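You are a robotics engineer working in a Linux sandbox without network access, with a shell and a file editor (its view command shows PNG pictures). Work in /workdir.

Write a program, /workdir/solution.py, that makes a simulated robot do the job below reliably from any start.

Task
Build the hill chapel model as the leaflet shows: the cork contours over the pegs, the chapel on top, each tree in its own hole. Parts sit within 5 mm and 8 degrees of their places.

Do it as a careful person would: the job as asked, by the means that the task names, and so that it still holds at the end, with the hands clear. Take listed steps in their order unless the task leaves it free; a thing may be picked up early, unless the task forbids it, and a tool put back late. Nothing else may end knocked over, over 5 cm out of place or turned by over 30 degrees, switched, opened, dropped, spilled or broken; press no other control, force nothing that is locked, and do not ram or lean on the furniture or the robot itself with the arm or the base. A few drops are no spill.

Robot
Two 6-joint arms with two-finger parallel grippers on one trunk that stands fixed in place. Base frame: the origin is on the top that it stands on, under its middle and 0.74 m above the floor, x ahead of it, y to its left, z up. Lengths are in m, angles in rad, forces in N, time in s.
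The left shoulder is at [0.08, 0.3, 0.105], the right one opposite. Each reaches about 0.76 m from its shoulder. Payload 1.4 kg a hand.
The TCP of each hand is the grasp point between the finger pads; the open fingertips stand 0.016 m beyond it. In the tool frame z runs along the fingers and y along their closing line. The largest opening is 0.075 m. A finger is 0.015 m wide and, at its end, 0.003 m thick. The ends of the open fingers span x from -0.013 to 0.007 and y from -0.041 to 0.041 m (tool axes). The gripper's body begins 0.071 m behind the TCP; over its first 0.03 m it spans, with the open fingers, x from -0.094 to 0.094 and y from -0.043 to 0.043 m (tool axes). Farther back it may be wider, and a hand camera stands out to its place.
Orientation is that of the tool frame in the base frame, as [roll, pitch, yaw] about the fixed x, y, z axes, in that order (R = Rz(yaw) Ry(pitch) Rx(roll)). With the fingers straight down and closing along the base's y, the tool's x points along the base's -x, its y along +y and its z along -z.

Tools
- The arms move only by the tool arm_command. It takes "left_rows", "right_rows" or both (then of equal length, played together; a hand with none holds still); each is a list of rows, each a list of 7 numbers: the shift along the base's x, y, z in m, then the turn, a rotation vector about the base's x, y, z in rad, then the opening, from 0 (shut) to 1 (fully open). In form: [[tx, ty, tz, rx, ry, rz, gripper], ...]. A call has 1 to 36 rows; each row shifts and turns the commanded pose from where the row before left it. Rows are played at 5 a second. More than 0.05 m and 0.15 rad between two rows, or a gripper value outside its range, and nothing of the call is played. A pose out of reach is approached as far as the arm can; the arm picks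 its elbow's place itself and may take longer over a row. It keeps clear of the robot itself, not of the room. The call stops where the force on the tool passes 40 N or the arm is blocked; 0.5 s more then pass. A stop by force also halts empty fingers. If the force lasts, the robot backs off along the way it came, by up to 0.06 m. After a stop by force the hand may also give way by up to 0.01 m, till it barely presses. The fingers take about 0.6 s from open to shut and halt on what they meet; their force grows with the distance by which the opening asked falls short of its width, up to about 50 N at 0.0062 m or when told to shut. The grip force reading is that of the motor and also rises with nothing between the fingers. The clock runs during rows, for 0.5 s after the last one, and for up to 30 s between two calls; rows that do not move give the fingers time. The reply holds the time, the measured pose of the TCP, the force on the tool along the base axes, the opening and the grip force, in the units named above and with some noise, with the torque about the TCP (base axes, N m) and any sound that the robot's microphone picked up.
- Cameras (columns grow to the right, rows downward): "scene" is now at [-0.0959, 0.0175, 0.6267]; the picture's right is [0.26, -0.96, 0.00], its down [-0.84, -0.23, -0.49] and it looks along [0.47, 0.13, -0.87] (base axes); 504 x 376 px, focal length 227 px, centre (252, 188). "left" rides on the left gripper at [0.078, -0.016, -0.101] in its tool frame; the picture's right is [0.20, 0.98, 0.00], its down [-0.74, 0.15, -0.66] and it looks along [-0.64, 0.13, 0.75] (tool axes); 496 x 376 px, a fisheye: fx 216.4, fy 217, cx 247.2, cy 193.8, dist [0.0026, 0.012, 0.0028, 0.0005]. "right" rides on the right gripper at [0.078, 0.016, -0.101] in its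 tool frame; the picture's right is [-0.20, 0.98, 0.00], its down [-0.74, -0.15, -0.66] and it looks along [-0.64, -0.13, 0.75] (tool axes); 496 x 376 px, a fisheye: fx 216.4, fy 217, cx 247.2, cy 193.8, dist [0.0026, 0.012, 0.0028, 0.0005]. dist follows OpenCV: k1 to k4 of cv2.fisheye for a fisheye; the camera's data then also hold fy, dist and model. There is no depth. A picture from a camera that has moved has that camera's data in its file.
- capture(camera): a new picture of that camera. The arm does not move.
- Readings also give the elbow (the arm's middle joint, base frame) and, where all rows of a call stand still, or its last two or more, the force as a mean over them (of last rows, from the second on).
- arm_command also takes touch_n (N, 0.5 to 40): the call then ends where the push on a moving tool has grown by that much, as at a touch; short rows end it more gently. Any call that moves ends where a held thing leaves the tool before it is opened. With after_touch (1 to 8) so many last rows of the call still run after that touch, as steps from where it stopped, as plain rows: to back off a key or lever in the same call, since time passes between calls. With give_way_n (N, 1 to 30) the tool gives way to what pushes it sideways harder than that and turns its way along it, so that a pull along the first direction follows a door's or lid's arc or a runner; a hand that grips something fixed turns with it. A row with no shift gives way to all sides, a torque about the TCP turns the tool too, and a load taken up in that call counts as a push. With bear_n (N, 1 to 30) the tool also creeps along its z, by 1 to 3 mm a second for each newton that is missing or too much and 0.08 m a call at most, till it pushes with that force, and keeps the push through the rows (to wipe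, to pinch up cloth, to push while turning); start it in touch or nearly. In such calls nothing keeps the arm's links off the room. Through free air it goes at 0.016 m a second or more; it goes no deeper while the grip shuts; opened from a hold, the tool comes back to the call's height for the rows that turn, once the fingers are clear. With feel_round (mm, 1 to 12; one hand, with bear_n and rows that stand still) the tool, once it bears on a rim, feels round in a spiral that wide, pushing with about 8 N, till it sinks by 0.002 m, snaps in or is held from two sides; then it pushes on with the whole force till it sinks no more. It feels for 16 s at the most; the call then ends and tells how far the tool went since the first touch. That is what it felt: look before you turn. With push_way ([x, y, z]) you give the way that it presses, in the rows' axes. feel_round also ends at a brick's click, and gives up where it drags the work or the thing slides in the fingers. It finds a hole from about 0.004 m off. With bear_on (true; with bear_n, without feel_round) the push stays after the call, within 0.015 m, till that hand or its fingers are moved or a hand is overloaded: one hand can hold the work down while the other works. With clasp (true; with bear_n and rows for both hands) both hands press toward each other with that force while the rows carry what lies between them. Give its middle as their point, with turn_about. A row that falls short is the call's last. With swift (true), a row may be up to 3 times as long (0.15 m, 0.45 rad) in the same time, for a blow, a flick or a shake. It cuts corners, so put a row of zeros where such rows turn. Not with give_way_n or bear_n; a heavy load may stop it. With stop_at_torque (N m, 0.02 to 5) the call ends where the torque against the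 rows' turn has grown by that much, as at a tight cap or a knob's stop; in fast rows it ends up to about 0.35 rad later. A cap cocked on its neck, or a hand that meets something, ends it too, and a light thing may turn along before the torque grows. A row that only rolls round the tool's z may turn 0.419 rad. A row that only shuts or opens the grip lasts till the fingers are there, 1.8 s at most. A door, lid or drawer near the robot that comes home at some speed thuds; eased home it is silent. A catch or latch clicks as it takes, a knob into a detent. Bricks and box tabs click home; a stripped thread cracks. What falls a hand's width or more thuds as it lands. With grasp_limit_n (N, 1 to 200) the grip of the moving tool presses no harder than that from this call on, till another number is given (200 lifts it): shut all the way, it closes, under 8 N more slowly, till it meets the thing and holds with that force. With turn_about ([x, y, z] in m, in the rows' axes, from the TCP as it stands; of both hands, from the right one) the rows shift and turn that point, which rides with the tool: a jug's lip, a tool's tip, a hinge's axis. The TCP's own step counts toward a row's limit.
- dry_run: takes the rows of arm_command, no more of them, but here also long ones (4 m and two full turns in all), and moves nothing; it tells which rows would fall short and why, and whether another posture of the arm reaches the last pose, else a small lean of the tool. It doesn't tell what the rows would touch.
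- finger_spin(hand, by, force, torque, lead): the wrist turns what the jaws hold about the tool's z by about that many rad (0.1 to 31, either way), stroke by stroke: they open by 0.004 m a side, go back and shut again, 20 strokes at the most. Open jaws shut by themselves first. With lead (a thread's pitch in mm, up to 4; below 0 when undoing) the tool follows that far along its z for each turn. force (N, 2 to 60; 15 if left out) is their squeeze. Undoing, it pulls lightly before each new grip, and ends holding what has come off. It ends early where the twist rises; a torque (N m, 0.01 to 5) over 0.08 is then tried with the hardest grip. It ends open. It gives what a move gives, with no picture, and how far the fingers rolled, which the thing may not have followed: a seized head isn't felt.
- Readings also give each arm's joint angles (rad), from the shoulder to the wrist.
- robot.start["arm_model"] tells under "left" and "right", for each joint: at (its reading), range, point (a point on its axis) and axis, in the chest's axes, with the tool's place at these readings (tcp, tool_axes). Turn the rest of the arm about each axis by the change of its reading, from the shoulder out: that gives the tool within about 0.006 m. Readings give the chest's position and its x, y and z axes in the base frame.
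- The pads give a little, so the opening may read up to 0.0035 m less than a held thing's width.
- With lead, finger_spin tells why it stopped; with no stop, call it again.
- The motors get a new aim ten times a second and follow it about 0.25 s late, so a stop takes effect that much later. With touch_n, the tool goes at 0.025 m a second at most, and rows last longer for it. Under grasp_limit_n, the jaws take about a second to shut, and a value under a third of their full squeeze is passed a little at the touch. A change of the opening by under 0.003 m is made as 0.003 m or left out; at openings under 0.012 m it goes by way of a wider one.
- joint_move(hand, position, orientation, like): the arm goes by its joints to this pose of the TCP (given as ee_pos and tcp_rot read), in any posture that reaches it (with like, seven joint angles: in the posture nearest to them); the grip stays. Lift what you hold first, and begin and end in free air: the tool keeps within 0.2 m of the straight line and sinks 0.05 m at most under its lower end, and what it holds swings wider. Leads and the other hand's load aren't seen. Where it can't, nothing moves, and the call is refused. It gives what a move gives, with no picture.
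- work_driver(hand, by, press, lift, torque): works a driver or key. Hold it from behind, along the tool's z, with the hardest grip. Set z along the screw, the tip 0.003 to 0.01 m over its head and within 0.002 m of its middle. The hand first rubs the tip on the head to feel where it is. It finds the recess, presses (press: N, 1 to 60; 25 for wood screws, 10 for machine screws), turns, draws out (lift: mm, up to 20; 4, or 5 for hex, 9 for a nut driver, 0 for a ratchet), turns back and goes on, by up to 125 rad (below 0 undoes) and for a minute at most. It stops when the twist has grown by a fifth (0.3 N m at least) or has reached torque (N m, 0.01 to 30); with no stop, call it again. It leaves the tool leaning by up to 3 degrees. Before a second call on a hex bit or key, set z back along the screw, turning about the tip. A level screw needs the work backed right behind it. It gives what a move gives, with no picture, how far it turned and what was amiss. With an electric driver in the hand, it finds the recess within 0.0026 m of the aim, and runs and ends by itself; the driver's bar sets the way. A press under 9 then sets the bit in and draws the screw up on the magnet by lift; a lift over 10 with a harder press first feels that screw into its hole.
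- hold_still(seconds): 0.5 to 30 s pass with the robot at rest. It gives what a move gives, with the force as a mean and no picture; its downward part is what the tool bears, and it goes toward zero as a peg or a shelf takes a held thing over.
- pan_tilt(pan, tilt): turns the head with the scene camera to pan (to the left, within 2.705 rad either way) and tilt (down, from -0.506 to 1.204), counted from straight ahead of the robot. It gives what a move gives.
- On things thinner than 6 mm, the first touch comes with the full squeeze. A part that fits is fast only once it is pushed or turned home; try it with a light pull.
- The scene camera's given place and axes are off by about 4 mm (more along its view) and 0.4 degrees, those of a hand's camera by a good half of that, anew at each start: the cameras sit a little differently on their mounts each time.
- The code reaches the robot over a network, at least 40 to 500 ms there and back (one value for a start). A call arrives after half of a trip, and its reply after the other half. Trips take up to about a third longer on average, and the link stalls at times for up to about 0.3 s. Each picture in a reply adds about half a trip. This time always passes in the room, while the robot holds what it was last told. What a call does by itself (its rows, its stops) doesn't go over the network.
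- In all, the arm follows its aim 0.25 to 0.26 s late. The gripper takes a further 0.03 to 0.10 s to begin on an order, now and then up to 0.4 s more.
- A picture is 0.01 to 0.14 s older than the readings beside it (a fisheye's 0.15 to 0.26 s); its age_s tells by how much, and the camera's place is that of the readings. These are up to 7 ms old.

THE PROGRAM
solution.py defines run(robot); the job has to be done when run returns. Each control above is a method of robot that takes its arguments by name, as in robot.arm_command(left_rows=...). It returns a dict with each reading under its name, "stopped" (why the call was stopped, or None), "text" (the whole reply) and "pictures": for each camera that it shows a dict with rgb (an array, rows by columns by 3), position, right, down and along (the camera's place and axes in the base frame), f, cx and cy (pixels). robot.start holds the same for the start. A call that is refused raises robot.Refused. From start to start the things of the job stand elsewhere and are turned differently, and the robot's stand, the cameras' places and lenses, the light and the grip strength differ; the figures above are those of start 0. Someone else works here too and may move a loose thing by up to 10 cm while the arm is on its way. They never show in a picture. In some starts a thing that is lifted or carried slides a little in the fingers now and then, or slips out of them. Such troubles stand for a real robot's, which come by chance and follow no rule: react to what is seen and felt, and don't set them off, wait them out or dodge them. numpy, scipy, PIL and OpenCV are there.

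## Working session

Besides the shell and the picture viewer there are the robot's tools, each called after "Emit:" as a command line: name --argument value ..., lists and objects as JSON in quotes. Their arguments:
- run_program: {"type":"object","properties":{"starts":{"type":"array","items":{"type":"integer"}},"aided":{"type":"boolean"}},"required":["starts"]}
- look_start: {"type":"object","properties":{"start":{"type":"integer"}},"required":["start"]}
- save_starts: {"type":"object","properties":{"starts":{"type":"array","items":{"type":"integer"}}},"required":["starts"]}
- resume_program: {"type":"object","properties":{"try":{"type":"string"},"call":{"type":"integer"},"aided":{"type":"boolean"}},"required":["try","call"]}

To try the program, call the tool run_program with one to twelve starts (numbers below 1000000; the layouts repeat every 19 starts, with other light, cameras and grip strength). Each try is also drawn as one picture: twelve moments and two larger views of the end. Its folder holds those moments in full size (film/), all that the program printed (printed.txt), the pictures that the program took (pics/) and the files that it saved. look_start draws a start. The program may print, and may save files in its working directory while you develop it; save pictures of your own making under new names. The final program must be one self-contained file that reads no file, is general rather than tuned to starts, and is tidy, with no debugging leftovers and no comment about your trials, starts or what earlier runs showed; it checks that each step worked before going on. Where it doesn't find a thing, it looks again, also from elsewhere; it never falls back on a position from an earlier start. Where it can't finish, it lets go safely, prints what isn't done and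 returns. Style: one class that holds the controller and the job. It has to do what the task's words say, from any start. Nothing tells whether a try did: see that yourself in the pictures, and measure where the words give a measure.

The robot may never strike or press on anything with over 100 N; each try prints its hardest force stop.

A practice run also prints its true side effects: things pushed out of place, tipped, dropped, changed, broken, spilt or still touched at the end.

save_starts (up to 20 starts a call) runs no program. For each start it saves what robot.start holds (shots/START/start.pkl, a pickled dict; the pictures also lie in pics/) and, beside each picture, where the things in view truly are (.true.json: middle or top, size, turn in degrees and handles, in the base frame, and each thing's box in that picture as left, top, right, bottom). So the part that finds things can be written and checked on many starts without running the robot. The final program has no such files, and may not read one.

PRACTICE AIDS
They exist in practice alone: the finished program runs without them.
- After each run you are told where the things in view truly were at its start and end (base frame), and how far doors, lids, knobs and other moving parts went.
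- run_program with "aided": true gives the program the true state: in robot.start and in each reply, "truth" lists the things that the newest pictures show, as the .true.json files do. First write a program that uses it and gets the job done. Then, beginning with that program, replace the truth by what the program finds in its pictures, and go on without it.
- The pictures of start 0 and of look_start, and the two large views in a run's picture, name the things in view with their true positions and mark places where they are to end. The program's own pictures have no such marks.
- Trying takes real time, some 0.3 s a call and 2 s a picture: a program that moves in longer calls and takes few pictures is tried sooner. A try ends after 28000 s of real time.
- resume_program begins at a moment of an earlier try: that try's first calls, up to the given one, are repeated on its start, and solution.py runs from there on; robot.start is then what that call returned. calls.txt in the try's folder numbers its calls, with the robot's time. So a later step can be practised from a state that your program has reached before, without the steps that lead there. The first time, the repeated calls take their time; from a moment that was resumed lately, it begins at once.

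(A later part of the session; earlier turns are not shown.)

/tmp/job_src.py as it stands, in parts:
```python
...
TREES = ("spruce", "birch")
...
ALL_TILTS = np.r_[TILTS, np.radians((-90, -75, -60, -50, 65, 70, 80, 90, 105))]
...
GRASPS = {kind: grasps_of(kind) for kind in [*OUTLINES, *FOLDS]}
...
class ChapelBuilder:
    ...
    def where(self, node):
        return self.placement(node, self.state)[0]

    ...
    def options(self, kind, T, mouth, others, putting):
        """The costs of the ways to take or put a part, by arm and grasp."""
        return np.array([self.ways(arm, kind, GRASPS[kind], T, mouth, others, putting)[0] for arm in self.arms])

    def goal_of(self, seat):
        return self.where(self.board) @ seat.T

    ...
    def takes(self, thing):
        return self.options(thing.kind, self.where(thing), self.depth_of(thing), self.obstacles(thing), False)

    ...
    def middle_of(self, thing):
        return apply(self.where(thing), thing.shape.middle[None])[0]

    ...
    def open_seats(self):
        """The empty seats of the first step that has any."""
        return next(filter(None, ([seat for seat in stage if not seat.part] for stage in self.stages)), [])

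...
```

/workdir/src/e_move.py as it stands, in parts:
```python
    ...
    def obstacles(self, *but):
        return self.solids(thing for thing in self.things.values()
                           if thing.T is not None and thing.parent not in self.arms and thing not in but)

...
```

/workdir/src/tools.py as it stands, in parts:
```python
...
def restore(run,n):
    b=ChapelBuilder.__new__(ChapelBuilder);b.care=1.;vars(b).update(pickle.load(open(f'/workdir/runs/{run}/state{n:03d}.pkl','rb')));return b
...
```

Emit:
run_program --starts '[76,77,78,79,80,81,82,83,84,85,86,87]' --aided true

```text
start 76: the program ran to its end; ended at 594 s after 292 calls; force stops 0; side effects: none; picture: runs/021_start76/film.png
truly, at the start (base frame, m): hill model baseboard middle [0.408, 0.264, 0.046], turned 41.0 degrees; largest cork contour middle [0.561, 0.481, 0.005], turned 46.0 degrees; large cork contour middle [0.155, 0.138, 0.005], turned 42.0 degrees; medium cork contour middle [0.255, -0.006, 0.005], turned 34.0 degrees; small cork contour middle [0.644, 0.345, 0.005], turned 53.0 degrees; smallest cork contour middle [0.308, -0.129, 0.005], turned 34.0 degrees; model chapel nave middle [0.481, 0.061, 0.022], turned 44.0 degrees; model chapel tower middle [0.572, 0.124, 0.033], turned 53.0 degrees; model chapel spire middle [0.632, 0.188, 0.025], turned 21.0 degrees; model spruce middle [0.418, 0.086, 0.036], turned 45.0 degrees; model spruce middle [0.484, 0.152, 0.036], turned 45.0 degrees; model birch middle [0.451, 0.119, 0.029], turned 45.0 degrees; model birch middle [0.551, 0.219, 0.029], turned 45.0 degrees; hill chapel leaflet middle [0.293, 0.569, 0.133], turned 31.0 degrees
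truly, at the end (base frame, m): hill model baseboard middle [0.408, 0.264, 0.046], turned 41.0 degrees; largest cork contour middle [0.413, 0.265, 0.035], turned 41.0 degrees; large cork contour middle [0.401, 0.264, 0.045], turned 41.0 degrees; medium cork contour middle [0.391, 0.263, 0.055], turned 41.0 degrees; small cork contour middle [0.382, 0.262, 0.065], turned 41.0 degrees; smallest cork contour middle [0.377, 0.261, 0.075], turned 41.0 degrees; model chapel nave middle [0.387, 0.27, 0.102], turned 41.0 degrees; model chapel tower middle [0.351, 0.239, 0.113], turned 41.0 degrees; model chapel spire middle [0.641, 0.33, 0.009], turned -22.0 degrees; model spruce middle [0.418, 0.086, 0.036], turned 45.0 degrees; model spruce middle [0.484, 0.152, 0.036], turned 45.0 degrees; model spruce middle [0.518, 0.184, 0.036], turned 55.0 degrees; model birch middle [0.451, 0.119, 0.029], turned 45.0 degrees; model birch middle [0.552, 0.218, 0.029], turned 48.0 degrees; hill chapel leaflet middle [0.293, 0.569, 0.133], turned 31.0 degrees
Not done: spire at (-0.022, 0.000), spruce at (0.139, -0.025), birch at (0.049, -0.086), spruce at (0.112, 0.013), spruce at (0.088, -0.050), birch at (-0.018, -0.061)
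wall 978 sim 594 cpu 99 calls 292

start 77: the program ran to its end; ended at 996 s after 482 calls; force stops 0; side effects: none; picture: runs/021_start77/film.png
truly, at the start (base frame, m): hill model baseboard middle [0.474, -0.081, 0.046], turned 3.0 degrees; largest cork contour middle [0.762, -0.079, 0.005], turned -5.0 degrees; large cork contour middle [0.216, -0.03, 0.005], turned -13.0 degrees; medium cork contour middle [0.193, -0.202, 0.005], turned 1.0 degrees; small cork contour middle [0.743, -0.236, 0.005], turned 3.0 degrees; smallest cork contour middle [0.233, -0.311, 0.005], turned 2.0 degrees; model chapel nave middle [0.352, -0.302, 0.022], turned 7.0 degrees; model chapel tower middle [0.433, -0.306, 0.033], turned -5.0 degrees; model chapel spire middle [0.611, -0.229, 0.025], turned 1.0 degrees; model spruce middle [0.356, -0.235, 0.036], turned 0.0 degrees; model spruce middle [0.45, -0.235, 0.036], turned 0.0 degrees; model spruce middle [0.497, -0.235, 0.036], turned 0.0 degrees; model birch middle [0.403, -0.235, 0.029], turned 0.0 degrees; model birch middle [0.544, -0.235, 0.029], turned 0.0 degrees; hill chapel leaflet middle [0.557, 0.231, 0.133], turned -20.0 degrees; masking tape middle [-0.11, 0.31, 0.013], turned 0.0 degrees
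truly, at the end (base frame, m): hill model baseboard middle [0.474, -0.081, 0.046], turned 3.0 degrees; largest cork contour middle [0.479, -0.084, 0.035], turned 3.0 degrees; large cork contour middle [0.469, -0.078, 0.045], turned 3.0 degrees; medium cork contour middle [0.46, -0.073, 0.055], turned 3.0 degrees; small cork contour middle [0.452, -0.068, 0.065], turned 3.0 degrees; smallest cork contour middle [0.447, -0.065, 0.075], turned 3.0 degrees; model chapel nave middle [0.461, -0.064, 0.102], turned 3.0 degrees; model chapel tower middle [0.413, -0.066, 0.113], turned 4.0 degrees; model chapel spire middle [0.413, -0.066, 0.163], turned 4.0 degrees; model spruce middle [0.548, -0.047, 0.072], turned 0.0 degrees; model spruce middle [0.687, -0.141, 0.01], turned -134.0 degrees; model spruce middle [0.578, -0.081, 0.062], turned 33.0 degrees; model birch middle [0.489, -0.147, 0.055], turned 90.0 degrees; model birch middle [0.544, -0.235, 0.029], turned 0.0 degrees; hill chapel leaflet middle [0.557, 0.231, 0.133], turned -20.0 degrees
Not done: spruce at (0.088, -0.050), birch at (-0.018, -0.061)
wall 1873 sim 996 cpu 373 calls 482

start 78: the program ran to its end; ended at 539 s after 255 calls; force stops 0; side effects: none; picture: runs/021_start78/film.png
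truly, at the start (base frame, m): hill model baseboard middle [0.376, 0.259, 0.046], turned 55.0 degrees; largest cork contour middle [0.578, 0.471, 0.005], turned 54.0 degrees; large cork contour middle [0.119, 0.108, 0.005], turned 44.0 degrees; medium cork contour middle [0.252, 0.035, 0.005], turned 35.0 degrees; small cork contour middle [0.686, 0.317, 0.005], turned 76.0 degrees; smallest cork contour middle [0.391, -0.031, 0.005], turned 57.0 degrees; model chapel nave middle [0.505, 0.045, 0.022], turned 43.0 degrees; model chapel tower middle [0.552, 0.128, 0.033], turned 37.0 degrees; model chapel spire middle [0.63, 0.186, 0.025], turned 67.0 degrees; model spruce middle [0.418, 0.086, 0.036], turned 45.0 degrees; model spruce middle [0.484, 0.152, 0.036], turned 45.0 degrees; model spruce middle [0.518, 0.185, 0.036], turned 45.0 degrees; model birch middle [0.451, 0.119, 0.029], turned 45.0 degrees; model birch middle [0.551, 0.219, 0.029], turned 45.0 degrees; hill chapel leaflet middle [0.274, 0.599, 0.133], turned 22.0 degrees
truly, at the end (base frame, m): hill model baseboard middle [0.376, 0.259, 0.046], turned 55.0 degrees; largest cork contour middle [0.381, 0.26, 0.035], turned 55.0 degrees; large cork contour middle [0.37, 0.257, 0.045], turned 55.0 degrees; medium cork contour middle [0.36, 0.253, 0.055], turned 55.0 degrees; small cork contour middle [0.353, 0.249, 0.065], turned 55.0 degrees; smallest cork contour middle [0.348, 0.248, 0.075], turned 55.0 degrees; model chapel nave middle [0.355, 0.259, 0.102], turned 55.0 degrees; model chapel tower middle [0.327, 0.22, 0.113], turned 55.0 degrees; model chapel spire middle [0.437, 0.161, 0.009], turned 132.0 degrees; model spruce middle [0.418, 0.086, 0.036], turned 45.0 degrees; model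 spruce middle [0.485, 0.151, 0.036], turned 45.0 degrees; model spruce middle [0.518, 0.185, 0.036], turned 25.0 degrees; model birch middle [0.451, 0.119, 0.029], turned 45.0 degrees; model birch middle [0.551, 0.219, 0.029], turned 45.0 degrees; hill chapel leaflet middle [0.274, 0.599, 0.133], turned 22.0 degrees
Not done: spire at (-0.022, 0.000), spruce at (0.139, -0.025), birch at (0.049, -0.086), spruce at (0.112, 0.013), spruce at (0.088, -0.050), birch at (-0.018, -0.061)
wall 913 sim 539 cpu 86 calls 255

start 79: the program ran to its end; ended at 232 s after 117 calls; force stops 0; side effects: none; picture: runs/021_start79/film.png
truly, at the start (base frame, m): hill model baseboard middle [0.413, 0.263, 0.046], turned 51.0 degrees; largest cork contour middle [0.613, 0.492, 0.005], turned 40.0 degrees; large cork contour middle [0.147, 0.134, 0.005], turned 77.0 degrees; medium cork contour middle [0.234, -0.048, 0.005], turned 48.0 degrees; small cork contour middle [0.666, 0.265, 0.005], turned 35.0 degrees; smallest cork contour middle [0.33, -0.121, 0.005], turned 45.0 degrees; model chapel nave middle [0.449, 0.021, 0.022], turned 36.0 degrees; model chapel tower middle [0.503, 0.065, 0.033], turned 37.0 degrees; model chapel spire middle [0.587, 0.143, 0.025], turned 55.0 degrees; model spruce middle [0.418, 0.086, 0.036], turned 45.0 degrees; model spruce middle [0.484, 0.152, 0.036], turned 45.0 degrees; model spruce middle [0.518, 0.185, 0.036], turned 45.0 degrees; model birch middle [0.451, 0.119, 0.029], turned 45.0 degrees; model birch middle [0.551, 0.219, 0.029], turned 45.0 degrees; hill chapel leaflet middle [0.384, 0.622, 0.133], turned 34.0 degrees
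truly, at the end (base frame, m): hill model baseboard middle [0.413, 0.263, 0.046], turned 51.0 degrees; largest cork contour middle [0.419, 0.264, 0.035], turned 51.0 degrees; large cork contour middle [0.407, 0.261, 0.045], turned 51.0 degrees; medium cork contour middle [0.397, 0.258, 0.055], turned 51.0 degrees; small cork contour middle [0.425, 0.227, 0.065], turned 45.0 degrees; smallest cork contour middle [0.33, -0.121, 0.005], turned 45.0 degrees; model chapel nave middle [0.449, 0.021, 0.022], turned 36.0 degrees; model chapel tower middle [0.503, 0.065, 0.033], turned 37.0 degrees; model chapel spire middle [0.587, 0.143, 0.025], turned 55.0 degrees; model spruce middle [0.418, 0.086, 0.036], turned 45.0 degrees; model spruce middle [0.484, 0.152, 0.036], turned 45.0 degrees; model spruce middle [0.518, 0.185, 0.036], turned 45.0 degrees; model birch middle [0.451, 0.119, 0.029], turned 45.0 degrees; model birch middle [0.551, 0.219, 0.029], turned 45.0 degrees; hill chapel leaflet middle [0.384, 0.622, 0.133], turned 34.0 degrees
           ~~~~~~~~~~~~~~~~~~~~~~~~~~~~^^^^^^^^^^^^
  File "solution.py", line 1697, in press
    self.inspect(arm, thing, seat)
    ~~~~~~~~~~~~^^^^^^^^^^^^^^^^^^
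  File "solution.py", line 1679, in inspect
    self.put_node(thing, self.board, turned @ shift(z=-max(trials)[1]), sigmas)
                                                       ~~~^^^^^^^^
ValueError: max() iterable argument is empty

wall 451 sim 232 cpu 62 calls 117

start 80: the program ran to its end; ended at 879 s after 212 calls; force stops 0; side effects: none; picture: runs/021_start80/film.png
truly, at the start (base frame, m): hill model baseboard middle [0.395, 0.273, 0.046], turned 57.0 degrees; largest cork contour middle [0.576, 0.527, 0.005], turned 31.0 degrees; large cork contour middle [0.182, 0.118, 0.005], turned 40.0 degrees; medium cork contour middle [0.257, -0.02, 0.005], turned 39.0 degrees; small cork contour middle [0.72, 0.343, 0.005], turned 52.0 degrees; smallest cork contour middle [0.339, -0.113, 0.005], turned 43.0 degrees; model chapel nave middle [0.469, 0.041, 0.022], turned 20.0 degrees; model chapel tower middle [0.554, 0.135, 0.033], turned 42.0 degrees; model chapel spire middle [0.65, 0.173, 0.025], turned 45.0 degrees; model spruce middle [0.418, 0.086, 0.036], turned 45.0 degrees; model spruce middle [0.484, 0.152, 0.036], turned 45.0 degrees; model spruce middle [0.518, 0.185, 0.036], turned 45.0 degrees; model birch middle [0.451, 0.119, 0.029], turned 45.0 degrees; model birch middle [0.551, 0.219, 0.029], turned 45.0 degrees; hill chapel leaflet middle [0.351, 0.636, 0.133], turned 39.0 degrees
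truly, at the end (base frame, m): hill model baseboard middle [0.395, 0.273, 0.046], turned 57.0 degrees; largest cork contour middle [0.4, 0.275, 0.035], turned 57.0 degrees; large cork contour middle [0.389, 0.271, 0.045], turned 57.0 degrees; medium cork contour middle [0.379, 0.266, 0.055], turned 57.0 degrees; small cork contour middle [0.372, 0.263, 0.065], turned 57.0 degrees; smallest cork contour middle [0.366, 0.261, 0.075], turned 57.0 degrees; model chapel nave middle [0.468, 0.184, 0.026], turned 48.0 degrees; model chapel tower middle [0.554, 0.135, 0.033], turned 42.0 degrees; model chapel spire middle [0.65, 0.173, 0.025], turned 45.0 degrees; model spruce middle [0.418, 0.086, 0.036], turned 45.0 degrees; model spruce middle [0.486, 0.151, 0.036], turned -5.0 degrees; model spruce middle [0.518, 0.185, 0.036], turned 45.0 degrees; model birch middle [0.451, 0.119, 0.029], turned 45.0 degrees; model birch middle [0.551, 0.219, 0.029], turned 45.0 degrees; hill chapel leaflet middle [0.351, 0.636, 0.133], turned 39.0 degrees
Not done: nave at (0.025, 0.000), tower at (-0.022, 0.000), spire at (-0.022, 0.000), spruce at (0.139, -0.025), birch at (0.049, -0.086), spruce at (0.112, 0.013), spruce at (0.088, -0.050), birch at (-0.018, -0.061)
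wall 2434 sim 878 cpu 1163 calls 212

start 81: the program ran to its end; ended at 235 s after 81 calls; force stops 0; side effects: none; picture: runs/021_start81/film.png
truly, at the start (base frame, m): hill model baseboard middle [0.405, 0.243, 0.046], turned 43.0 degrees; largest cork contour middle [0.581, 0.496, 0.005], turned 38.0 degrees; large cork contour middle [0.133, 0.119, 0.005], turned 43.0 degrees; medium cork contour middle [0.25, 0.005, 0.005], turned 51.0 degrees; small cork contour middle [0.714, 0.374, 0.005], turned 71.0 degrees; smallest cork contour middle [0.336, -0.096, 0.005], turned 58.0 degrees; model chapel nave middle [0.441, -0.015, 0.022], turned 54.0 degrees; model chapel tower middle [0.646, 0.201, 0.033], turned 38.0 degrees; model chapel spire middle [0.542, 0.145, 0.025], turned 81.0 degrees; model spruce middle [0.418, 0.086, 0.036], turned 45.0 degrees; model spruce middle [0.484, 0.152, 0.036], turned 45.0 degrees; model spruce middle [0.518, 0.185, 0.036], turned 45.0 degrees; model birch middle [0.451, 0.119, 0.029], turned 45.0 degrees; model birch middle [0.551, 0.219, 0.029], turned 45.0 degrees; hill chapel leaflet middle [0.353, 0.589, 0.133], turned 43.0 degrees
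truly, at the end (base frame, m): hill model baseboard middle [0.405, 0.243, 0.046], turned 43.0 degrees; largest cork contour middle [0.411, 0.243, 0.035], turned 43.0 degrees; large cork contour middle [0.399, 0.242, 0.045], turned 43.0 degrees; medium cork contour middle [0.25, 0.005, 0.005], turned 51.0 degrees; small cork contour middle [0.714, 0.374, 0.005], turned 71.0 degrees; smallest cork contour middle [0.336, -0.096, 0.005], turned 58.0 degrees; model chapel nave middle [0.441, -0.015, 0.022], turned 54.0 degrees; model chapel tower middle [0.646, 0.201, 0.033], turned 38.0 degrees; model chapel spire middle [0.542, 0.145, 0.025], turned 81.0 degrees; model spruce middle [0.418, 0.086, 0.036], turned 45.0 degrees; model spruce middle [0.484, 0.152, 0.036], turned 45.0 degrees; model spruce middle [0.518, 0.185, 0.036], turned 45.0 degrees; model birch middle [0.451, 0.119, 0.029], turned 45.0 degrees; model birch middle [0.551, 0.219, 0.029], turned 45.0 degrees; hill chapel leaflet middle [0.353, 0.589, 0.133], turned 43.0 degrees
Not done: large at (0.000, 0.000), medium at (0.000, 0.000), small at (0.000, 0.000), smallest at (0.000, 0.000), nave at (0.025, 0.000), tower at (-0.022, 0.000), spire at (-0.022, 0.000), spruce at (0.139, -0.025), birch at (0.049, -0.086), spruce at (0.112, 0.013), spruce at (0.088, -0.050), birch at (-0.018, -0.061)
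wall 469 sim 235 cpu 97 calls 81

start 82: the program ran to its end; ended at 1398 s after 701 calls; force stops 0; side effects: none; picture: runs/021_start82/film.png
truly, at the start (base frame, m): hill model baseboard middle [0.373, 0.251, 0.046], turned 48.0 degrees; largest cork contour middle [0.606, 0.522, 0.005], turned 69.0 degrees; large cork contour middle [0.134, 0.128, 0.005], turned 34.0 degrees; medium cork contour middle [0.252, -0.009, 0.005], turned 49.0 degrees; small cork contour middle [0.704, 0.318, 0.005], turned 57.0 degrees; smallest cork contour middle [0.32, -0.131, 0.005], turned 43.0 degrees; model chapel nave middle [0.509, 0.05, 0.022], turned 28.0 degrees; model chapel tower middle [0.545, 0.118, 0.033], turned 26.0 degrees; model chapel spire middle [0.615, 0.229, 0.025], turned 39.0 degrees; model spruce middle [0.418, 0.086, 0.036], turned 45.0 degrees; model spruce middle [0.484, 0.152, 0.036], turned 45.0 degrees; model spruce middle [0.518, 0.185, 0.036], turned 45.0 degrees; model birch middle [0.451, 0.119, 0.029], turned 45.0 degrees; hill chapel leaflet middle [0.234, 0.587, 0.133], turned 31.0 degrees
truly, at the end (base frame, m): hill model baseboard middle [0.373, 0.251, 0.046], turned 48.0 degrees; largest cork contour middle [0.378, 0.252, 0.035], turned 49.0 degrees; large cork contour middle [0.367, 0.249, 0.045], turned 49.0 degrees; medium cork contour middle [0.357, 0.246, 0.055], turned 48.0 degrees; small cork contour middle [0.348, 0.244, 0.065], turned 48.0 degrees; smallest cork contour middle [0.343, 0.243, 0.075], turned 48.0 degrees; model chapel nave middle [0.352, 0.253, 0.102], turned 48.0 degrees; model chapel tower middle [0.32, 0.218, 0.113], turned 48.0 degrees; model chapel spire middle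 [0.32, 0.218, 0.163], turned 48.0 degrees; model spruce middle [0.239, 0.111, 0.01], turned 162.0 degrees; model spruce middle [0.402, 0.327, 0.072], turned 36.0 degrees; model spruce middle [0.447, 0.323, 0.062], turned 44.0 degrees; model birch middle [0.45, 0.119, 0.029], turned 45.0 degrees; model birch middle [0.431, 0.215, 0.055], turned 62.0 degrees; hill chapel leaflet middle [0.234, 0.587, 0.133], turned 31.0 degrees
Not done: spruce at (0.088, -0.050), birch at (-0.018, -0.061)
wall 2499 sim 1398 cpu 404 calls 701

start 83: the program ran to its end; ended at 742 s after 386 calls; force stops 0; side effects: none; picture: runs/021_start83/film.png
truly, at the start (base frame, m): hill model baseboard middle [0.405, 0.256, 0.046], turned 43.0 degrees; largest cork contour middle [0.601, 0.522, 0.005], turned 34.0 degrees; large cork contour middle [0.182, 0.104, 0.005], turned 50.0 degrees; medium cork contour middle [0.262, -0.022, 0.005], turned 41.0 degrees; small cork contour middle [0.674, 0.309, 0.005], turned 73.0 degrees; smallest cork contour middle [0.377, -0.07, 0.005], turned 39.0 degrees; model chapel nave middle [0.472, 0.03, 0.022], turned 27.0 degrees; model chapel tower middle [0.562, 0.135, 0.033], turned 61.0 degrees; model chapel spire middle [0.619, 0.15, 0.025], turned 26.0 degrees; model spruce middle [0.418, 0.086, 0.036], turned 45.0 degrees; model spruce middle [0.484, 0.152, 0.036], turned 45.0 degrees; model spruce middle [0.518, 0.185, 0.036], turned 45.0 degrees; model birch middle [0.451, 0.119, 0.029], turned 45.0 degrees; model birch middle [0.551, 0.219, 0.029], turned 45.0 degrees; hill chapel leaflet middle [0.344, 0.65, 0.133], turned 26.0 degrees
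truly, at the end (base frame, m): hill model baseboard middle [0.405, 0.256, 0.046], turned 43.0 degrees; largest cork contour middle [0.41, 0.257, 0.035], turned 44.0 degrees; large cork contour middle [0.399, 0.255, 0.045], turned 44.0 degrees; medium cork contour middle [0.388, 0.253, 0.055], turned 43.0 degrees; small cork contour middle [0.38, 0.252, 0.065], turned 43.0 degrees; smallest cork contour middle [0.374, 0.252, 0.075], turned 43.0 degrees; model chapel nave middle [0.384, 0.261, 0.102], turned 43.0 degrees; model chapel tower middle [0.349, 0.228, 0.113], turned 43.0 degrees; model chapel spire middle [0.349, 0.228, 0.163], turned 43.0 degrees; model spruce middle [0.418, 0.086, 0.036], turned 45.0 degrees; model spruce middle [0.485, 0.322, 0.062], turned 59.0 degrees; model spruce middle [0.572, 0.366, 0.01], turned -90.0 degrees; model birch middle [0.451, 0.119, 0.029], turned 45.0 degrees; model birch middle [0.458, 0.215, 0.055], turned 59.0 degrees
Not done: spruce at (0.112, 0.013), spruce at (0.088, -0.050), birch at (-0.018, -0.061)
wall 1276 sim 742 cpu 166 calls 386

start 84: the program ran to its end; ended at 544 s after 234 calls; force stops 0; side effects: hill tower on the floor; picture: runs/021_start84/film.png
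truly, at the start (base frame, m): hill model baseboard middle [0.395, 0.254, 0.046], turned 38.0 degrees; largest cork contour middle [0.576, 0.465, 0.005], turned 45.0 degrees; large cork contour middle [0.159, 0.128, 0.005], turned 52.0 degrees; medium cork contour middle [0.253, 0.006, 0.005], turned 48.0 degrees; small cork contour middle [0.681, 0.306, 0.005], turned 52.0 degrees; smallest cork contour middle [0.334, -0.082, 0.005], turned 39.0 degrees; model chapel nave middle [0.431, -0.015, 0.022], turned 82.0 degrees; model chapel tower middle [0.466, 0.056, 0.033], turned 71.0 degrees; model chapel spire middle [0.582, 0.12, 0.025], turned 69.0 degrees; model spruce middle [0.418, 0.086, 0.036], turned 45.0 degrees; model spruce middle [0.484, 0.152, 0.036], turned 45.0 degrees; model spruce middle [0.518, 0.185, 0.036], turned 45.0 degrees; model birch middle [0.451, 0.119, 0.029], turned 45.0 degrees; model birch middle [0.551, 0.219, 0.029], turned 45.0 degrees; hill chapel leaflet middle [0.395, 0.643, 0.133], turned 31.0 degrees
truly, at the end (base frame, m): hill model baseboard middle [0.395, 0.254, 0.046], turned 38.0 degrees; largest cork contour middle [0.4, 0.254, 0.035], turned 38.0 degrees; large cork contour middle [0.388, 0.253, 0.045], turned 38.0 degrees; medium cork contour middle [0.377, 0.253, 0.055], turned 38.0 degrees; small cork contour middle [0.37, 0.252, 0.065], turned 38.0 degrees; smallest cork contour middle [0.364, 0.252, 0.075], turned 38.0 degrees; model chapel nave middle [0.374, 0.261, 0.102], turned 38.0 degrees; model chapel tower middle [1.617, 0.197, -0.726], turned -155.0 degrees; model chapel spire middle [0.582, 0.12, 0.025], turned 69.0 degrees; model spruce middle [0.418, 0.086, 0.036], turned 45.0 degrees; model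 spruce middle [0.484, 0.152, 0.036], turned 45.0 degrees; model spruce middle [0.518, 0.185, 0.036], turned 45.0 degrees; model birch middle [0.451, 0.119, 0.029], turned 45.0 degrees; model birch middle [0.551, 0.219, 0.029], turned 45.0 degrees
Not done: tower at (-0.022, 0.000), spire at (-0.022, 0.000), spruce at (0.139, -0.025), birch at (0.049, -0.086), spruce at (0.112, 0.013), spruce at (0.088, -0.050), birch at (-0.018, -0.061)
wall 1003 sim 544 cpu 155 calls 234

start 85: the program ran to its end; ended at 792 s after 389 calls; force stops 0; side effects: none; picture: runs/021_start85/film.png
truly, at the start (base frame, m): hill model baseboard middle [0.403, 0.28, 0.046], turned 46.0 degrees; largest cork contour middle [0.587, 0.528, 0.005], turned 36.0 degrees; large cork contour middle [0.151, 0.145, 0.005], turned 29.0 degrees; medium cork contour middle [0.272, 0.025, 0.005], turned 40.0 degrees; small cork contour middle [0.703, 0.294, 0.005], turned 48.0 degrees; smallest cork contour middle [0.325, -0.104, 0.005], turned 64.0 degrees; model chapel nave middle [0.501, 0.051, 0.022], turned 15.0 degrees; model chapel tower middle [0.572, 0.265, 0.033], turned 59.0 degrees; model chapel spire middle [0.587, 0.146, 0.025], turned 46.0 degrees; model spruce middle [0.418, 0.086, 0.036], turned 45.0 degrees; model spruce middle [0.484, 0.152, 0.036], turned 45.0 degrees; model spruce middle [0.518, 0.185, 0.036], turned 45.0 degrees; model birch middle [0.451, 0.119, 0.029], turned 45.0 degrees; model birch middle [0.551, 0.219, 0.029], turned 45.0 degrees; hill chapel leaflet middle [0.306, 0.605, 0.133], turned 44.0 degrees
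truly, at the end (base frame, m): hill model baseboard middle [0.403, 0.28, 0.046], turned 46.0 degrees; largest cork contour middle [0.409, 0.281, 0.035], turned 46.0 degrees; large cork contour middle [0.397, 0.279, 0.045], turned 46.0 degrees; medium cork contour middle [0.387, 0.276, 0.055], turned 46.0 degrees; small cork contour middle [0.378, 0.275, 0.065], turned 46.0 degrees; smallest cork contour middle [0.373, 0.274, 0.075], turned 46.0 degrees; model chapel nave middle [0.382, 0.284, 0.102], turned 46.0 degrees; model chapel tower middle [0.348, 0.249, 0.113], turned 46.0 degrees; model chapel spire middle [0.348, 0.249, 0.163], turned 45.0 degrees; model spruce middle [0.48, 0.349, 0.062], turned 106.0 degrees; model spruce middle [0.484, 0.152, 0.036], turned 45.0 degrees; model spruce middle [0.371, 0.49, 0.01], turned 132.0 degrees; model birch middle [0.451, 0.119, 0.029], turned 45.0 degrees; model birch middle [0.459, 0.241, 0.055], turned 61.0 degrees; hill chapel leaflet middle [0.306, 0.605, 0.133], turned 44.0 degrees
Not done: spruce at (0.112, 0.013), spruce at (0.088, -0.050), birch at (-0.018, -0.061)
wall 1304 sim 791 cpu 159 calls 389

start 86: the program ran to its end; ended at 574 s after 216 calls; force stops 0; side effects: hill nave on the floor; picture: runs/021_start86/film.png
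truly, at the start (base frame, m): hill model baseboard middle [0.367, 0.253, 0.046], turned 51.0 degrees; largest cork contour middle [0.556, 0.443, 0.005], turned 45.0 degrees; large cork contour middle [0.156, 0.095, 0.005], turned 34.0 degrees; medium cork contour middle [0.283, 0.008, 0.005], turned 44.0 degrees; small cork contour middle [0.688, 0.299, 0.005], turned 64.0 degrees; smallest cork contour middle [0.346, -0.077, 0.005], turned 46.0 degrees; model chapel nave middle [0.438, -0.012, 0.022], turned 43.0 degrees; model chapel tower middle [0.508, 0.075, 0.033], turned 39.0 degrees; model chapel spire middle [0.564, 0.101, 0.025], turned 37.0 degrees; model spruce middle [0.418, 0.086, 0.036], turned 45.0 degrees; model spruce middle [0.484, 0.152, 0.036], turned 45.0 degrees; model spruce middle [0.518, 0.185, 0.036], turned 45.0 degrees; model birch middle [0.451, 0.119, 0.029], turned 45.0 degrees; model birch middle [0.551, 0.219, 0.029], turned 45.0 degrees; hill chapel leaflet middle [0.368, 0.624, 0.133], turned 38.0 degrees
truly, at the end (base frame, m): hill model baseboard middle [0.367, 0.253, 0.046], turned 51.0 degrees; largest cork contour middle [0.373, 0.254, 0.035], turned 51.0 degrees; large cork contour middle [0.361, 0.252, 0.045], turned 51.0 degrees; medium cork contour middle [0.351, 0.248, 0.055], turned 51.0 degrees; small cork contour middle [0.343, 0.246, 0.065], turned 51.0 degrees; smallest cork contour middle [0.338, 0.245, 0.075], turned 51.0 degrees; model chapel nave middle [0.669, -0.29, -0.723], turned 30.0 degrees; model chapel tower middle [0.508, 0.075, 0.033], turned 39.0 degrees; model chapel spire middle [0.564, 0.101, 0.025], turned 37.0 degrees; model spruce middle [0.418, 0.085, 0.036], turned 45.0 degrees;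 model spruce middle [0.484, 0.152, 0.036], turned 45.0 degrees; model spruce middle [0.518, 0.185, 0.036], turned 45.0 degrees; model birch middle [0.451, 0.119, 0.029], turned 45.0 degrees; model birch middle [0.551, 0.219, 0.029], turned 45.0 degrees; hill chapel leaflet middle [0.368, 0.624, 0.133], turned 38.0 degrees
Not done: nave at (0.025, 0.000), tower at (-0.022, 0.000), spire at (-0.022, 0.000), spruce at (0.139, -0.025), birch at (0.049, -0.086), spruce at (0.112, 0.013), spruce at (0.088, -0.050), birch at (-0.018, -0.061)
wall 1041 sim 573 cpu 167 calls 216

start 87: the program ran to its end; ended at 555 s after 60 calls; force stops 0; side effects: none; picture: runs/021_start87/film.png
truly, at the start (base frame, m): hill model baseboard middle [0.371, 0.241, 0.046], turned 41.0 degrees; largest cork contour middle [0.562, 0.518, 0.005], turned 39.0 degrees; large cork contour middle [0.145, 0.083, 0.005], turned 41.0 degrees; medium cork contour middle [0.228, -0.048, 0.005], turned 51.0 degrees; small cork contour middle [0.667, 0.346, 0.005], turned 66.0 degrees; smallest cork contour middle [0.387, -0.059, 0.005], turned 47.0 degrees; model chapel nave middle [0.475, 0.046, 0.022], turned 68.0 degrees; model chapel tower middle [0.594, 0.256, 0.033], turned 42.0 degrees; model chapel spire middle [0.585, 0.186, 0.025], turned 69.0 degrees; model spruce middle [0.418, 0.086, 0.036], turned 45.0 degrees; model spruce middle [0.484, 0.152, 0.036], turned 45.0 degrees; model spruce middle [0.518, 0.185, 0.036], turned 45.0 degrees; model birch middle [0.451, 0.119, 0.029], turned 45.0 degrees; model birch middle [0.551, 0.219, 0.029], turned 45.0 degrees; hill chapel leaflet middle [0.367, 0.638, 0.133], turned 42.0 degrees
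truly, at the end (base frame, m): hill model baseboard middle [0.371, 0.241, 0.046], turned 41.0 degrees; largest cork contour middle [0.483, 0.487, 0.005], turned 39.0 degrees; large cork contour middle [0.145, 0.083, 0.005], turned 41.0 degrees; medium cork contour middle [0.228, -0.048, 0.005], turned 51.0 degrees; small cork contour middle [0.667, 0.346, 0.005], turned 66.0 degrees; smallest cork contour middle [0.387, -0.059, 0.005], turned 47.0 degrees; model chapel nave middle [0.475, 0.046, 0.022], turned 68.0 degrees; model chapel tower middle [0.594, 0.256, 0.033], turned 42.0 degrees; model chapel spire middle [0.585, 0.186, 0.025], turned 69.0 degrees; model spruce middle [0.418, 0.086, 0.036], turned 45.0 degrees; model spruce middle [0.484, 0.152, 0.036], turned 45.0 degrees; model spruce middle [0.518, 0.185, 0.036], turned 45.0 degrees; model birch middle [0.451, 0.119, 0.029], turned 45.0 degrees; model birch middle [0.551, 0.219, 0.029], turned 45.0 degrees
Not done: largest at (0.000, 0.000), large at (0.000, 0.000), medium at (0.000, 0.000), small at (0.000, 0.000), smallest at (0.000, 0.000), nave at (0.025, 0.000), tower at (-0.022, 0.000), spire at (-0.022, 0.000), spruce at (0.139, -0.025), birch at (0.049, -0.086), spruce at (0.112, 0.013), spruce at (0.088, -0.050), birch at (-0.018, -0.061)
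wall 1593 sim 555 cpu 726 calls 60
```

```bash
cd /workdir/src; python3 ev.py 021 1100
```

```text
021_start76 [large] 43:**DROP large travel at [265.2 159.4 150.1] 45:travel! 45:carry! 45:find 47:relay large 50:upd(-5 20 -6 -4 -0 2) [medium] 94:SLIP 94:find [small] 131:**DROP small travel at [598.1 345.1 157. ] 132:heard: thud 133:travel! 133:carry! 133:find [smallest] 157:relay smallest [spire] 257:**DROP spire travel at [514.9 200.2 228.8] 258:heard: thud 259:travel! 259:carry! 259:find 261:NOPLAN 261:NOPLAN 263:NOPLAN 263:NOPLAN 265:NOPLAN 265:NOPLAN 267:NOPLAN 267:NOPLAN 269:NOPLAN 269:NOPLAN 271:NOPLAN 271:NOPLAN 273:NOPLAN 273:NOPLAN 275:NOPLAN 275:NOPLAN 277:NOPLAN 277:NOPLAN 279:NOPLAN 279:NOPLAN 281:NOPLAN 281:NOPLAN 283:NOPLAN 283:NOPLAN 285:NOPLAN 285:NOPLAN 287:NOPLAN 287:NOPLAN 289:NOPLAN 289:NOPLAN 291:let_go 292:let_go
021_start77 [largest] 9:relay small 19:**DROP small travel at [426.8 49.6 136. ] 20:heard: thud 21:travel! 21:carry! 21:find 23:relay spire 45:drag 48:find 57:drag 60:find 75:**DROP largest hover at [469.9 -87.4 135.8] 77:lower! 78:find [large] 107:LOST large 107:reach_in! 110:find [medium] 135:relay medium [smallest] 204:relay smallest [nave] 250:LOST rack 266:find [tower] 270:LOST rack 276:**DROP tower travel at [ 433.9 -243.9 177.6] 277:heard: thud 278:travel! 278:carry! 278:find 280:find 284:LOST rack 284:relay tower 300:find 311:LOST rack [spruce 3] 346:find [spruce 1] 410:NOPLAN [spruce 2] 435:LOST rack 435:approach! 435:find 439:LOST rack 439:approach! 439:find 451:**DROP spruce 2 travel at [ 481.3 -135.3 226.5] 452:heard: thud 453:travel! 453:carry! 453:find 455:NOPLAN 455:NOPLAN 457:NOPLAN 457:NOPLAN 459:NOPLAN 459:NOPLAN 461:NOPLAN 461:NOPLAN 463:NOPLAN 463:NOPLAN 465:NOPLAN 465:NOPLAN 467:NOPLAN 467:NOPLAN 469:NOPLAN 469:NOPLAN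 471:NOPLAN 471:NOPLAN 473:NOPLAN 473:NOPLAN 475:NOPLAN 475:NOPLAN 477:NOPLAN 477:NOPLAN 479:NOPLAN 479:NOPLAN 481:let_go 481:let_go
021_start78 [small] 79:relay small [smallest] 128:**DROP smallest lift at [386.9 -38.2 42.8] 130:find [spire] 220:**DROP spire travel at [367.5 225.5 247.1] 221:heard: thud 222:travel! 222:carry! 222:find 224:NOPLAN 224:NOPLAN 226:NOPLAN 226:NOPLAN 228:NOPLAN 228:NOPLAN 230:NOPLAN 230:NOPLAN 232:NOPLAN 232:NOPLAN 234:NOPLAN 234:NOPLAN 236:NOPLAN 236:NOPLAN 238:NOPLAN 238:NOPLAN 240:NOPLAN 240:NOPLAN 242:NOPLAN 242:NOPLAN 244:NOPLAN 244:NOPLAN 246:NOPLAN 246:NOPLAN 248:NOPLAN 248:NOPLAN 250:NOPLAN 250:NOPLAN 252:NOPLAN 252:NOPLAN 254:let_go 255:let_go
021_start79 [small] 89:drag 92:find 103:**DROP small travel at [412.3 232.6 161.6] 105:travel! 105:carry! 105:find 109:press Traceback (most recent call last): File "solution.py", line 2009, in run b.build() ~~~~~~~^^ File "solution.py", line 1827, in build while self.open_seats() and self.mount(*self.choose(self.open_seats())): ~~~~~~~~~~^^^^^^^^^^^^^^^^^^^^^^^^^^^^^^^^^ File "solution.py", line 1898, in mount r = traced('mount')(s, thing, seat) File "solution.py", line 1885, in method try: r = getattr(ChapelBuilder, name)(s, *a, **k) ~~~~~~~~~~~~~~~~~~~~~~~~~~~~^^^^^^^^^^^^ File "solution.py", line 1801, in mount self.press(thing, seat) ~~~~~~~~~~^^^^^^^^^^^^^ File "solution.py", line 1885, in method try: r = getattr(ChapelBuilder, name)(s, *a, **k) ~~~~~~~~~~~~~~~~~~~~~~~~~~~~^^^^^^^^^^^^ File "solution.py", line 1697, in press self.inspect(arm, thing, seat) ~~~~~~~~~~~~^^^^^^^^^^^^^^^^^^ File "solution.py", line 1679, in inspect self.put_node(thing, self.board, turned @ shift(z=-max(trials)[1]), sigmas) ~~~^^^^^^^^ ValueError: max() iterable argument is empty
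021_start80 [largest] 16:SLIP 16:find [medium] 69:**DROP medium travel at [375.6 205.9 153.1] 71:travel! 71:carry! 71:find [small] 94:relay small [smallest] 131:relay smallest 134:upd(10 -5 1 -1 1 -2) [nave] 177:**DROP nave travel at [384.4 249. 178.5] 179:travel! 179:carry! 179:find 181:NOPLAN 181:NOPLAN 183:NOPLAN 183:NOPLAN 185:NOPLAN 185:NOPLAN 187:NOPLAN 187:NOPLAN 189:NOPLAN 189:NOPLAN 191:NOPLAN 191:NOPLAN 193:NOPLAN 193:NOPLAN 195:NOPLAN 195:NOPLAN 197:NOPLAN 197:NOPLAN 199:NOPLAN 199:NOPLAN 201:NOPLAN 201:NOPLAN 203:NOPLAN 203:NOPLAN 205:NOPLAN 205:NOPLAN 207:NOPLAN 207:NOPLAN 209:NOPLAN 209:NOPLAN 211:let_go 212:let_go
021_start81 [large] 39:**DROP large hover at [402.1 243.5 138.2] 41:lower! 42:find 44:press 52:NOPLAN 52:NOPLAN 54:NOPLAN 54:NOPLAN 56:NOPLAN 56:NOPLAN 58:NOPLAN 58:NOPLAN 60:NOPLAN 60:NOPLAN 62:NOPLAN 62:NOPLAN 64:NOPLAN 64:NOPLAN 66:NOPLAN 66:NOPLAN 68:NOPLAN 68:NOPLAN 70:NOPLAN 70:NOPLAN 72:NOPLAN 72:NOPLAN 74:NOPLAN 74:NOPLAN 76:NOPLAN 76:NOPLAN 78:NOPLAN 78:NOPLAN 80:let_go 81:let_go
021_start82 [medium] 66:**DROP medium lift at [253. -6.7 19.8] 68:find [small] 93:relay small [smallest] 135:relay smallest 145:**DROP smallest travel at [329.6 -50.2 103.6] 146:heard: thud 147:travel! 147:carry! 147:find [spire] 235:**DROP spire lift at [613.6 230.7 66.1] 237:find [spruce 1] 439:**DROP spruce 1 lift at [418.8 87.5 74. ] 441:find 443:NOPLAN 443:NOPLAN 445:NOPLAN 445:relay spruce 457:upd(5 -10 -3 -6 -0 -19) 466:find 468:NOPLAN 468:relay spruce 487:find 489:NOPLAN 489:relay spruce 507:find 509:NOPLAN 509:relay spruce 526:find 528:NOPLAN 528:relay spruce 548:find 550:NOPLAN 550:relay spruce 568:find 570:NOPLAN 570:relay spruce 587:find 589:NOPLAN 589:relay spruce 608:find 610:NOPLAN 610:relay spruce 629:find 631:NOPLAN 642:NOPLAN 642:relay spruce 653:NOPLAN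 653:relay spruce 665:NOPLAN 665:relay spruce 677:NOPLAN 677:relay spruce 691:upd(2 -5 -3 3 2 -10) 700:let_go 701:let_go
021_start83 [largest] 13:LOST largest 13:reach_in! 16:find [large] 52:**DROP large hover at [395.1 256.4 109.1] 55:LOST large 55:lower! 58:LOST large 59:carry! 59:set_aside 59:let_go 62:find 64:relay large [small] 146:**DROP small travel at [616.4 306.9 153.2] 147:heard: thud 148:travel! 148:carry! 148:find 156:drag 159:find [nave] 220:**DROP nave lift at [469.8 27.4 43.6] 222:find [spruce 3] 350:**DROP spruce 3 hover at [436.1 326.7 94.3] 351:heard: thud 352:lower! 353:find 355:NOPLAN 355:NOPLAN 357:NOPLAN 357:NOPLAN 359:NOPLAN 359:NOPLAN 361:NOPLAN 361:NOPLAN 363:NOPLAN 363:NOPLAN 365:NOPLAN 365:NOPLAN 367:NOPLAN 367:NOPLAN 369:NOPLAN 369:NOPLAN 371:NOPLAN 371:NOPLAN 373:NOPLAN 373:NOPLAN 375:NOPLAN 375:NOPLAN 377:NOPLAN 377:NOPLAN 379:NOPLAN 379:NOPLAN 381:NOPLAN 381:NOPLAN 383:NOPLAN 383:NOPLAN 385:let_go 386:let_go
021_start84 [large] 45:**DROP large hover at [391.6 257.3 109. ] 47:lower! 48:find 50:press [small] 82:relay small [smallest] 124:relay smallest 134:**DROP smallest travel at [306.1 -72. 77.4] 136:travel! 136:carry! 136:find [tower] 194:**DROP tower travel at [432.2 87.9 158.4] 195:heard: thud, thud, thud 196:heard: thud 196:travel! 196:carry! 196:find 233:find! 233:let_go 234:let_go
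021_start85 [largest] 16:**DROP largest lift at [587. 523.8 37.9] 18:find [small] 111:drag 114:find 125:**DROP small travel at [490. 297.4 176.9] 126:heard: thud 127:travel! 127:carry! 127:find 129:relay small [smallest] 172:relay smallest 175:upd(-13 7 2 1 -3 -2) 195:LOST smallest 195:reach_in! 198:find [nave] 230:**DROP nave lift at [500.9 51.7 52.9] 232:find [spruce 3] 354:**DROP spruce 3 travel at [440. 339.3 247.4] 355:heard: thud, thud, thud 356:travel! 356:carry! 356:find 358:NOPLAN 358:NOPLAN 360:NOPLAN 360:NOPLAN 362:NOPLAN 362:NOPLAN 364:NOPLAN 364:NOPLAN 366:NOPLAN 366:NOPLAN 368:NOPLAN 368:NOPLAN 370:NOPLAN 370:NOPLAN 372:NOPLAN 372:NOPLAN 374:NOPLAN 374:NOPLAN 376:NOPLAN 376:NOPLAN 378:NOPLAN 378:NOPLAN 380:NOPLAN 380:NOPLAN 382:NOPLAN 382:NOPLAN 384:NOPLAN 384:NOPLAN 386:NOPLAN 386:NOPLAN 388:let_go 389:let_go
021_start86 [large] 35:left hand out of reach, approached as far as the a 35:reach_in! 46:**DROP large travel at [178.1 87.9 138.6] 47:heard: thud 48:travel! 48:carry! 48:find [small] 98:relay small [nave] 176:**DROP nave travel at [414. 48.4 169.1] 177:heard: thud, thud 178:travel! 178:carry! 178:find 215:find! 215:let_go 216:let_go
021_start87 [largest] 11:LOST largest 11:approach! 11:find 13:NOPLAN 18:drag 21:find 28:drag 31:find 33:NOPLAN 33:NOPLAN 35:NOPLAN 35:NOPLAN 37:NOPLAN 37:NOPLAN 39:NOPLAN 39:NOPLAN 41:NOPLAN 41:NOPLAN 43:NOPLAN 43:NOPLAN 45:NOPLAN 45:NOPLAN 47:NOPLAN 47:NOPLAN 49:NOPLAN 49:NOPLAN 51:NOPLAN 51:NOPLAN 53:NOPLAN 53:NOPLAN 55:NOPLAN 55:NOPLAN 57:NOPLAN 57:NOPLAN 59:let_go 60:let_go
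```

```bash
cd /workdir/src; export OMP_NUM_THREADS=1; cat > t43.py <<'EOF'
from tools import *
def last_state(run):
    n=max(int(f[-7:-4]) for f in glob.glob(f'/workdir/runs/{run}/state*'));return restore(run,n),n
def show(c,g,n):
    t=np.degrees(ALL_TILTS).round().astype(int);o=np.argsort(t)
    for a,row in zip('LR',c): print('   ',n,a,' '.join('%d:%.1f'%(t[i%len(t)],row[i]) for i in np.concatenate([o+k*len(t) for k in range(len(row)//len(t))]) if np.isfinite(row[i])))
if __name__=='__main__':
  for run in ['021_start77','021_start82','021_start83','021_start85']:
    b,n=last_state(run);t=[t for t in b.things.values() if t.kind in TREES and t.parent in (None,*b.arms)][0]
    print(run,n,t.name,'mid',b.middle_of(t),'axis',b.where(t)[:3,2])
    for care in (1,.3):
        b.care=care;print(' care',care)
        if t.parent is None: show(b.takes(t),GRASPS[t.kind],'take')
        for s in b.open_seats():
            if s.kind==t.kind: show(b.options(t.kind,b.goal_of(s),s.mouth,b.obstacles(t),True),0,s.name[-16:])
EOF
python3 t43.py
```

```text
021_start77 479 spruce 2 mid [ 0.6938 -0.1465  0.0097] axis [-0.7442  0.6184 -0.2526]
 care 1
    take L 
    take R 
     (0.088, -0.050) L 
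     (0.088, -0.050) R -30:2.5 -25:2.1 -20:2.4 25:1.1 30:0.9 60:1.8
 care 0.3
    take L 
    take R 
     (0.088, -0.050) L 
     (0.088, -0.050) R -30:2.5 -25:2.1 -20:2.4 25:1.1 30:0.9 35:1.0 40:1.1 45:1.3 50:1.4 55:1.6 60:1.8 65:2.0 70:3.2
021_start82 693 spruce 1 mid [0.2333 0.1044 0.0765] axis [-0.6485 -0.7362 -0.1935]
 care 1
     (0.088, -0.050) L -25:1.6 -20:1.5 -15:1.4 -10:1.5 -5:2.0 10:0.8 15:0.7 20:0.7 25:0.8 30:0.8 35:2.3
     (0.088, -0.050) R 60:2.4
 care 0.3
     (0.088, -0.050) L -30:2.6 -25:1.6 -20:1.5 -15:1.4 -10:1.5 -5:2.0 10:0.8 15:0.7 20:0.7 25:0.8 30:0.8 35:0.8 40:1.4 45:1.5 50:1.9 55:2.1 60:2.3
     (0.088, -0.050) R 55:2.8 60:2.4
021_start83 383 spruce 3 mid [0.5729 0.3647 0.0098] axis [-0.9646 -0.0563 -0.2576]
 care 1
    take L 
    take R 
    t (0.112, 0.013) L -60:3.3 -50:2.7 -30:1.7 -25:1.6 -20:1.4 -15:1.3 -10:1.3 -5:1.4 0:2.1 5:1.8 10:0.8 15:0.8 20:0.7 25:0.8 30:0.9 35:1.0 60:1.9 65:2.1 70:2.3
    t (0.112, 0.013) R 
     (0.088, -0.050) L -30:2.0 -25:1.6 -20:1.4 -15:1.3 -10:1.3 -5:1.6 10:1.0 15:0.8 20:0.8 25:0.8 30:0.9 35:1.3
     (0.088, -0.050) R 
 care 0.3
    take L 
    take R 
    t (0.112, 0.013) L -60:3.3 -50:2.7 -30:1.7 -25:1.6 -20:1.4 -15:1.3 -10:1.3 -5:1.4 0:2.1 5:1.7 10:0.8 15:0.8 20:0.7 25:0.8 30:0.9 35:1.0 40:1.2 45:1.4 50:1.6 55:1.8 60:1.9 65:2.1 70:2.3
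    t (0.112, 0.013) R 
     (0.088, -0.050) L -50:4.1 -30:2.0 -25:1.6 -20:1.4 -15:1.3 -10:1.3 -5:1.6 10:1.0 15:0.8 20:0.8 25:0.8 30:0.9 35:0.8 40:1.4 45:1.5 50:1.7 55:1.9 60:2.1 65:4.8
     (0.088, -0.050) R 
021_start85 386 spruce 3 mid [0.3761 0.4897 0.0092] axis [-0.1213  0.9568 -0.2643]
 care 1
    take L 
    take R 
    t (0.112, 0.013) L -50:2.7 -30:1.7 -25:1.5 -20:1.4 -15:1.3 -10:1.2 -5:1.3 0:1.7 5:1.2 10:0.6 15:0.6 20:0.6 25:0.7 30:0.9 35:1.0 60:2.0 65:2.2 70:2.4
    t (0.112, 0.013) R 
     (0.088, -0.050) L -30:2.0 -25:1.7 -20:1.5 -15:1.3 -10:1.3 -5:1.5 10:0.8 15:0.7 20:0.8 25:0.8 30:0.8 35:1.2
     (0.088, -0.050) R 
 care 0.3
    take L 
    take R 
    t (0.112, 0.013) L -60:3.4 -50:2.7 -30:1.7 -25:1.5 -20:1.4 -15:1.3 -10:1.2 -5:1.3 0:1.7 5:1.2 10:0.6 15:0.6 20:0.6 25:0.7 30:0.9 35:1.0 40:1.2 45:1.4 50:1.6 55:1.8 60:2.0 65:2.2 70:2.4
    t (0.112, 0.013) R 
     (0.088, -0.050) L -50:4.1 -30:2.0 -25:1.7 -20:1.5 -15:1.3 -10:1.3 -5:1.5 0:4.9 10:0.8 15:0.7 20:0.8 25:0.8 30:0.8 35:0.8 40:1.4 45:1.5 50:1.7 55:1.9 60:2.0 65:4.6
     (0.088, -0.050) R 
```

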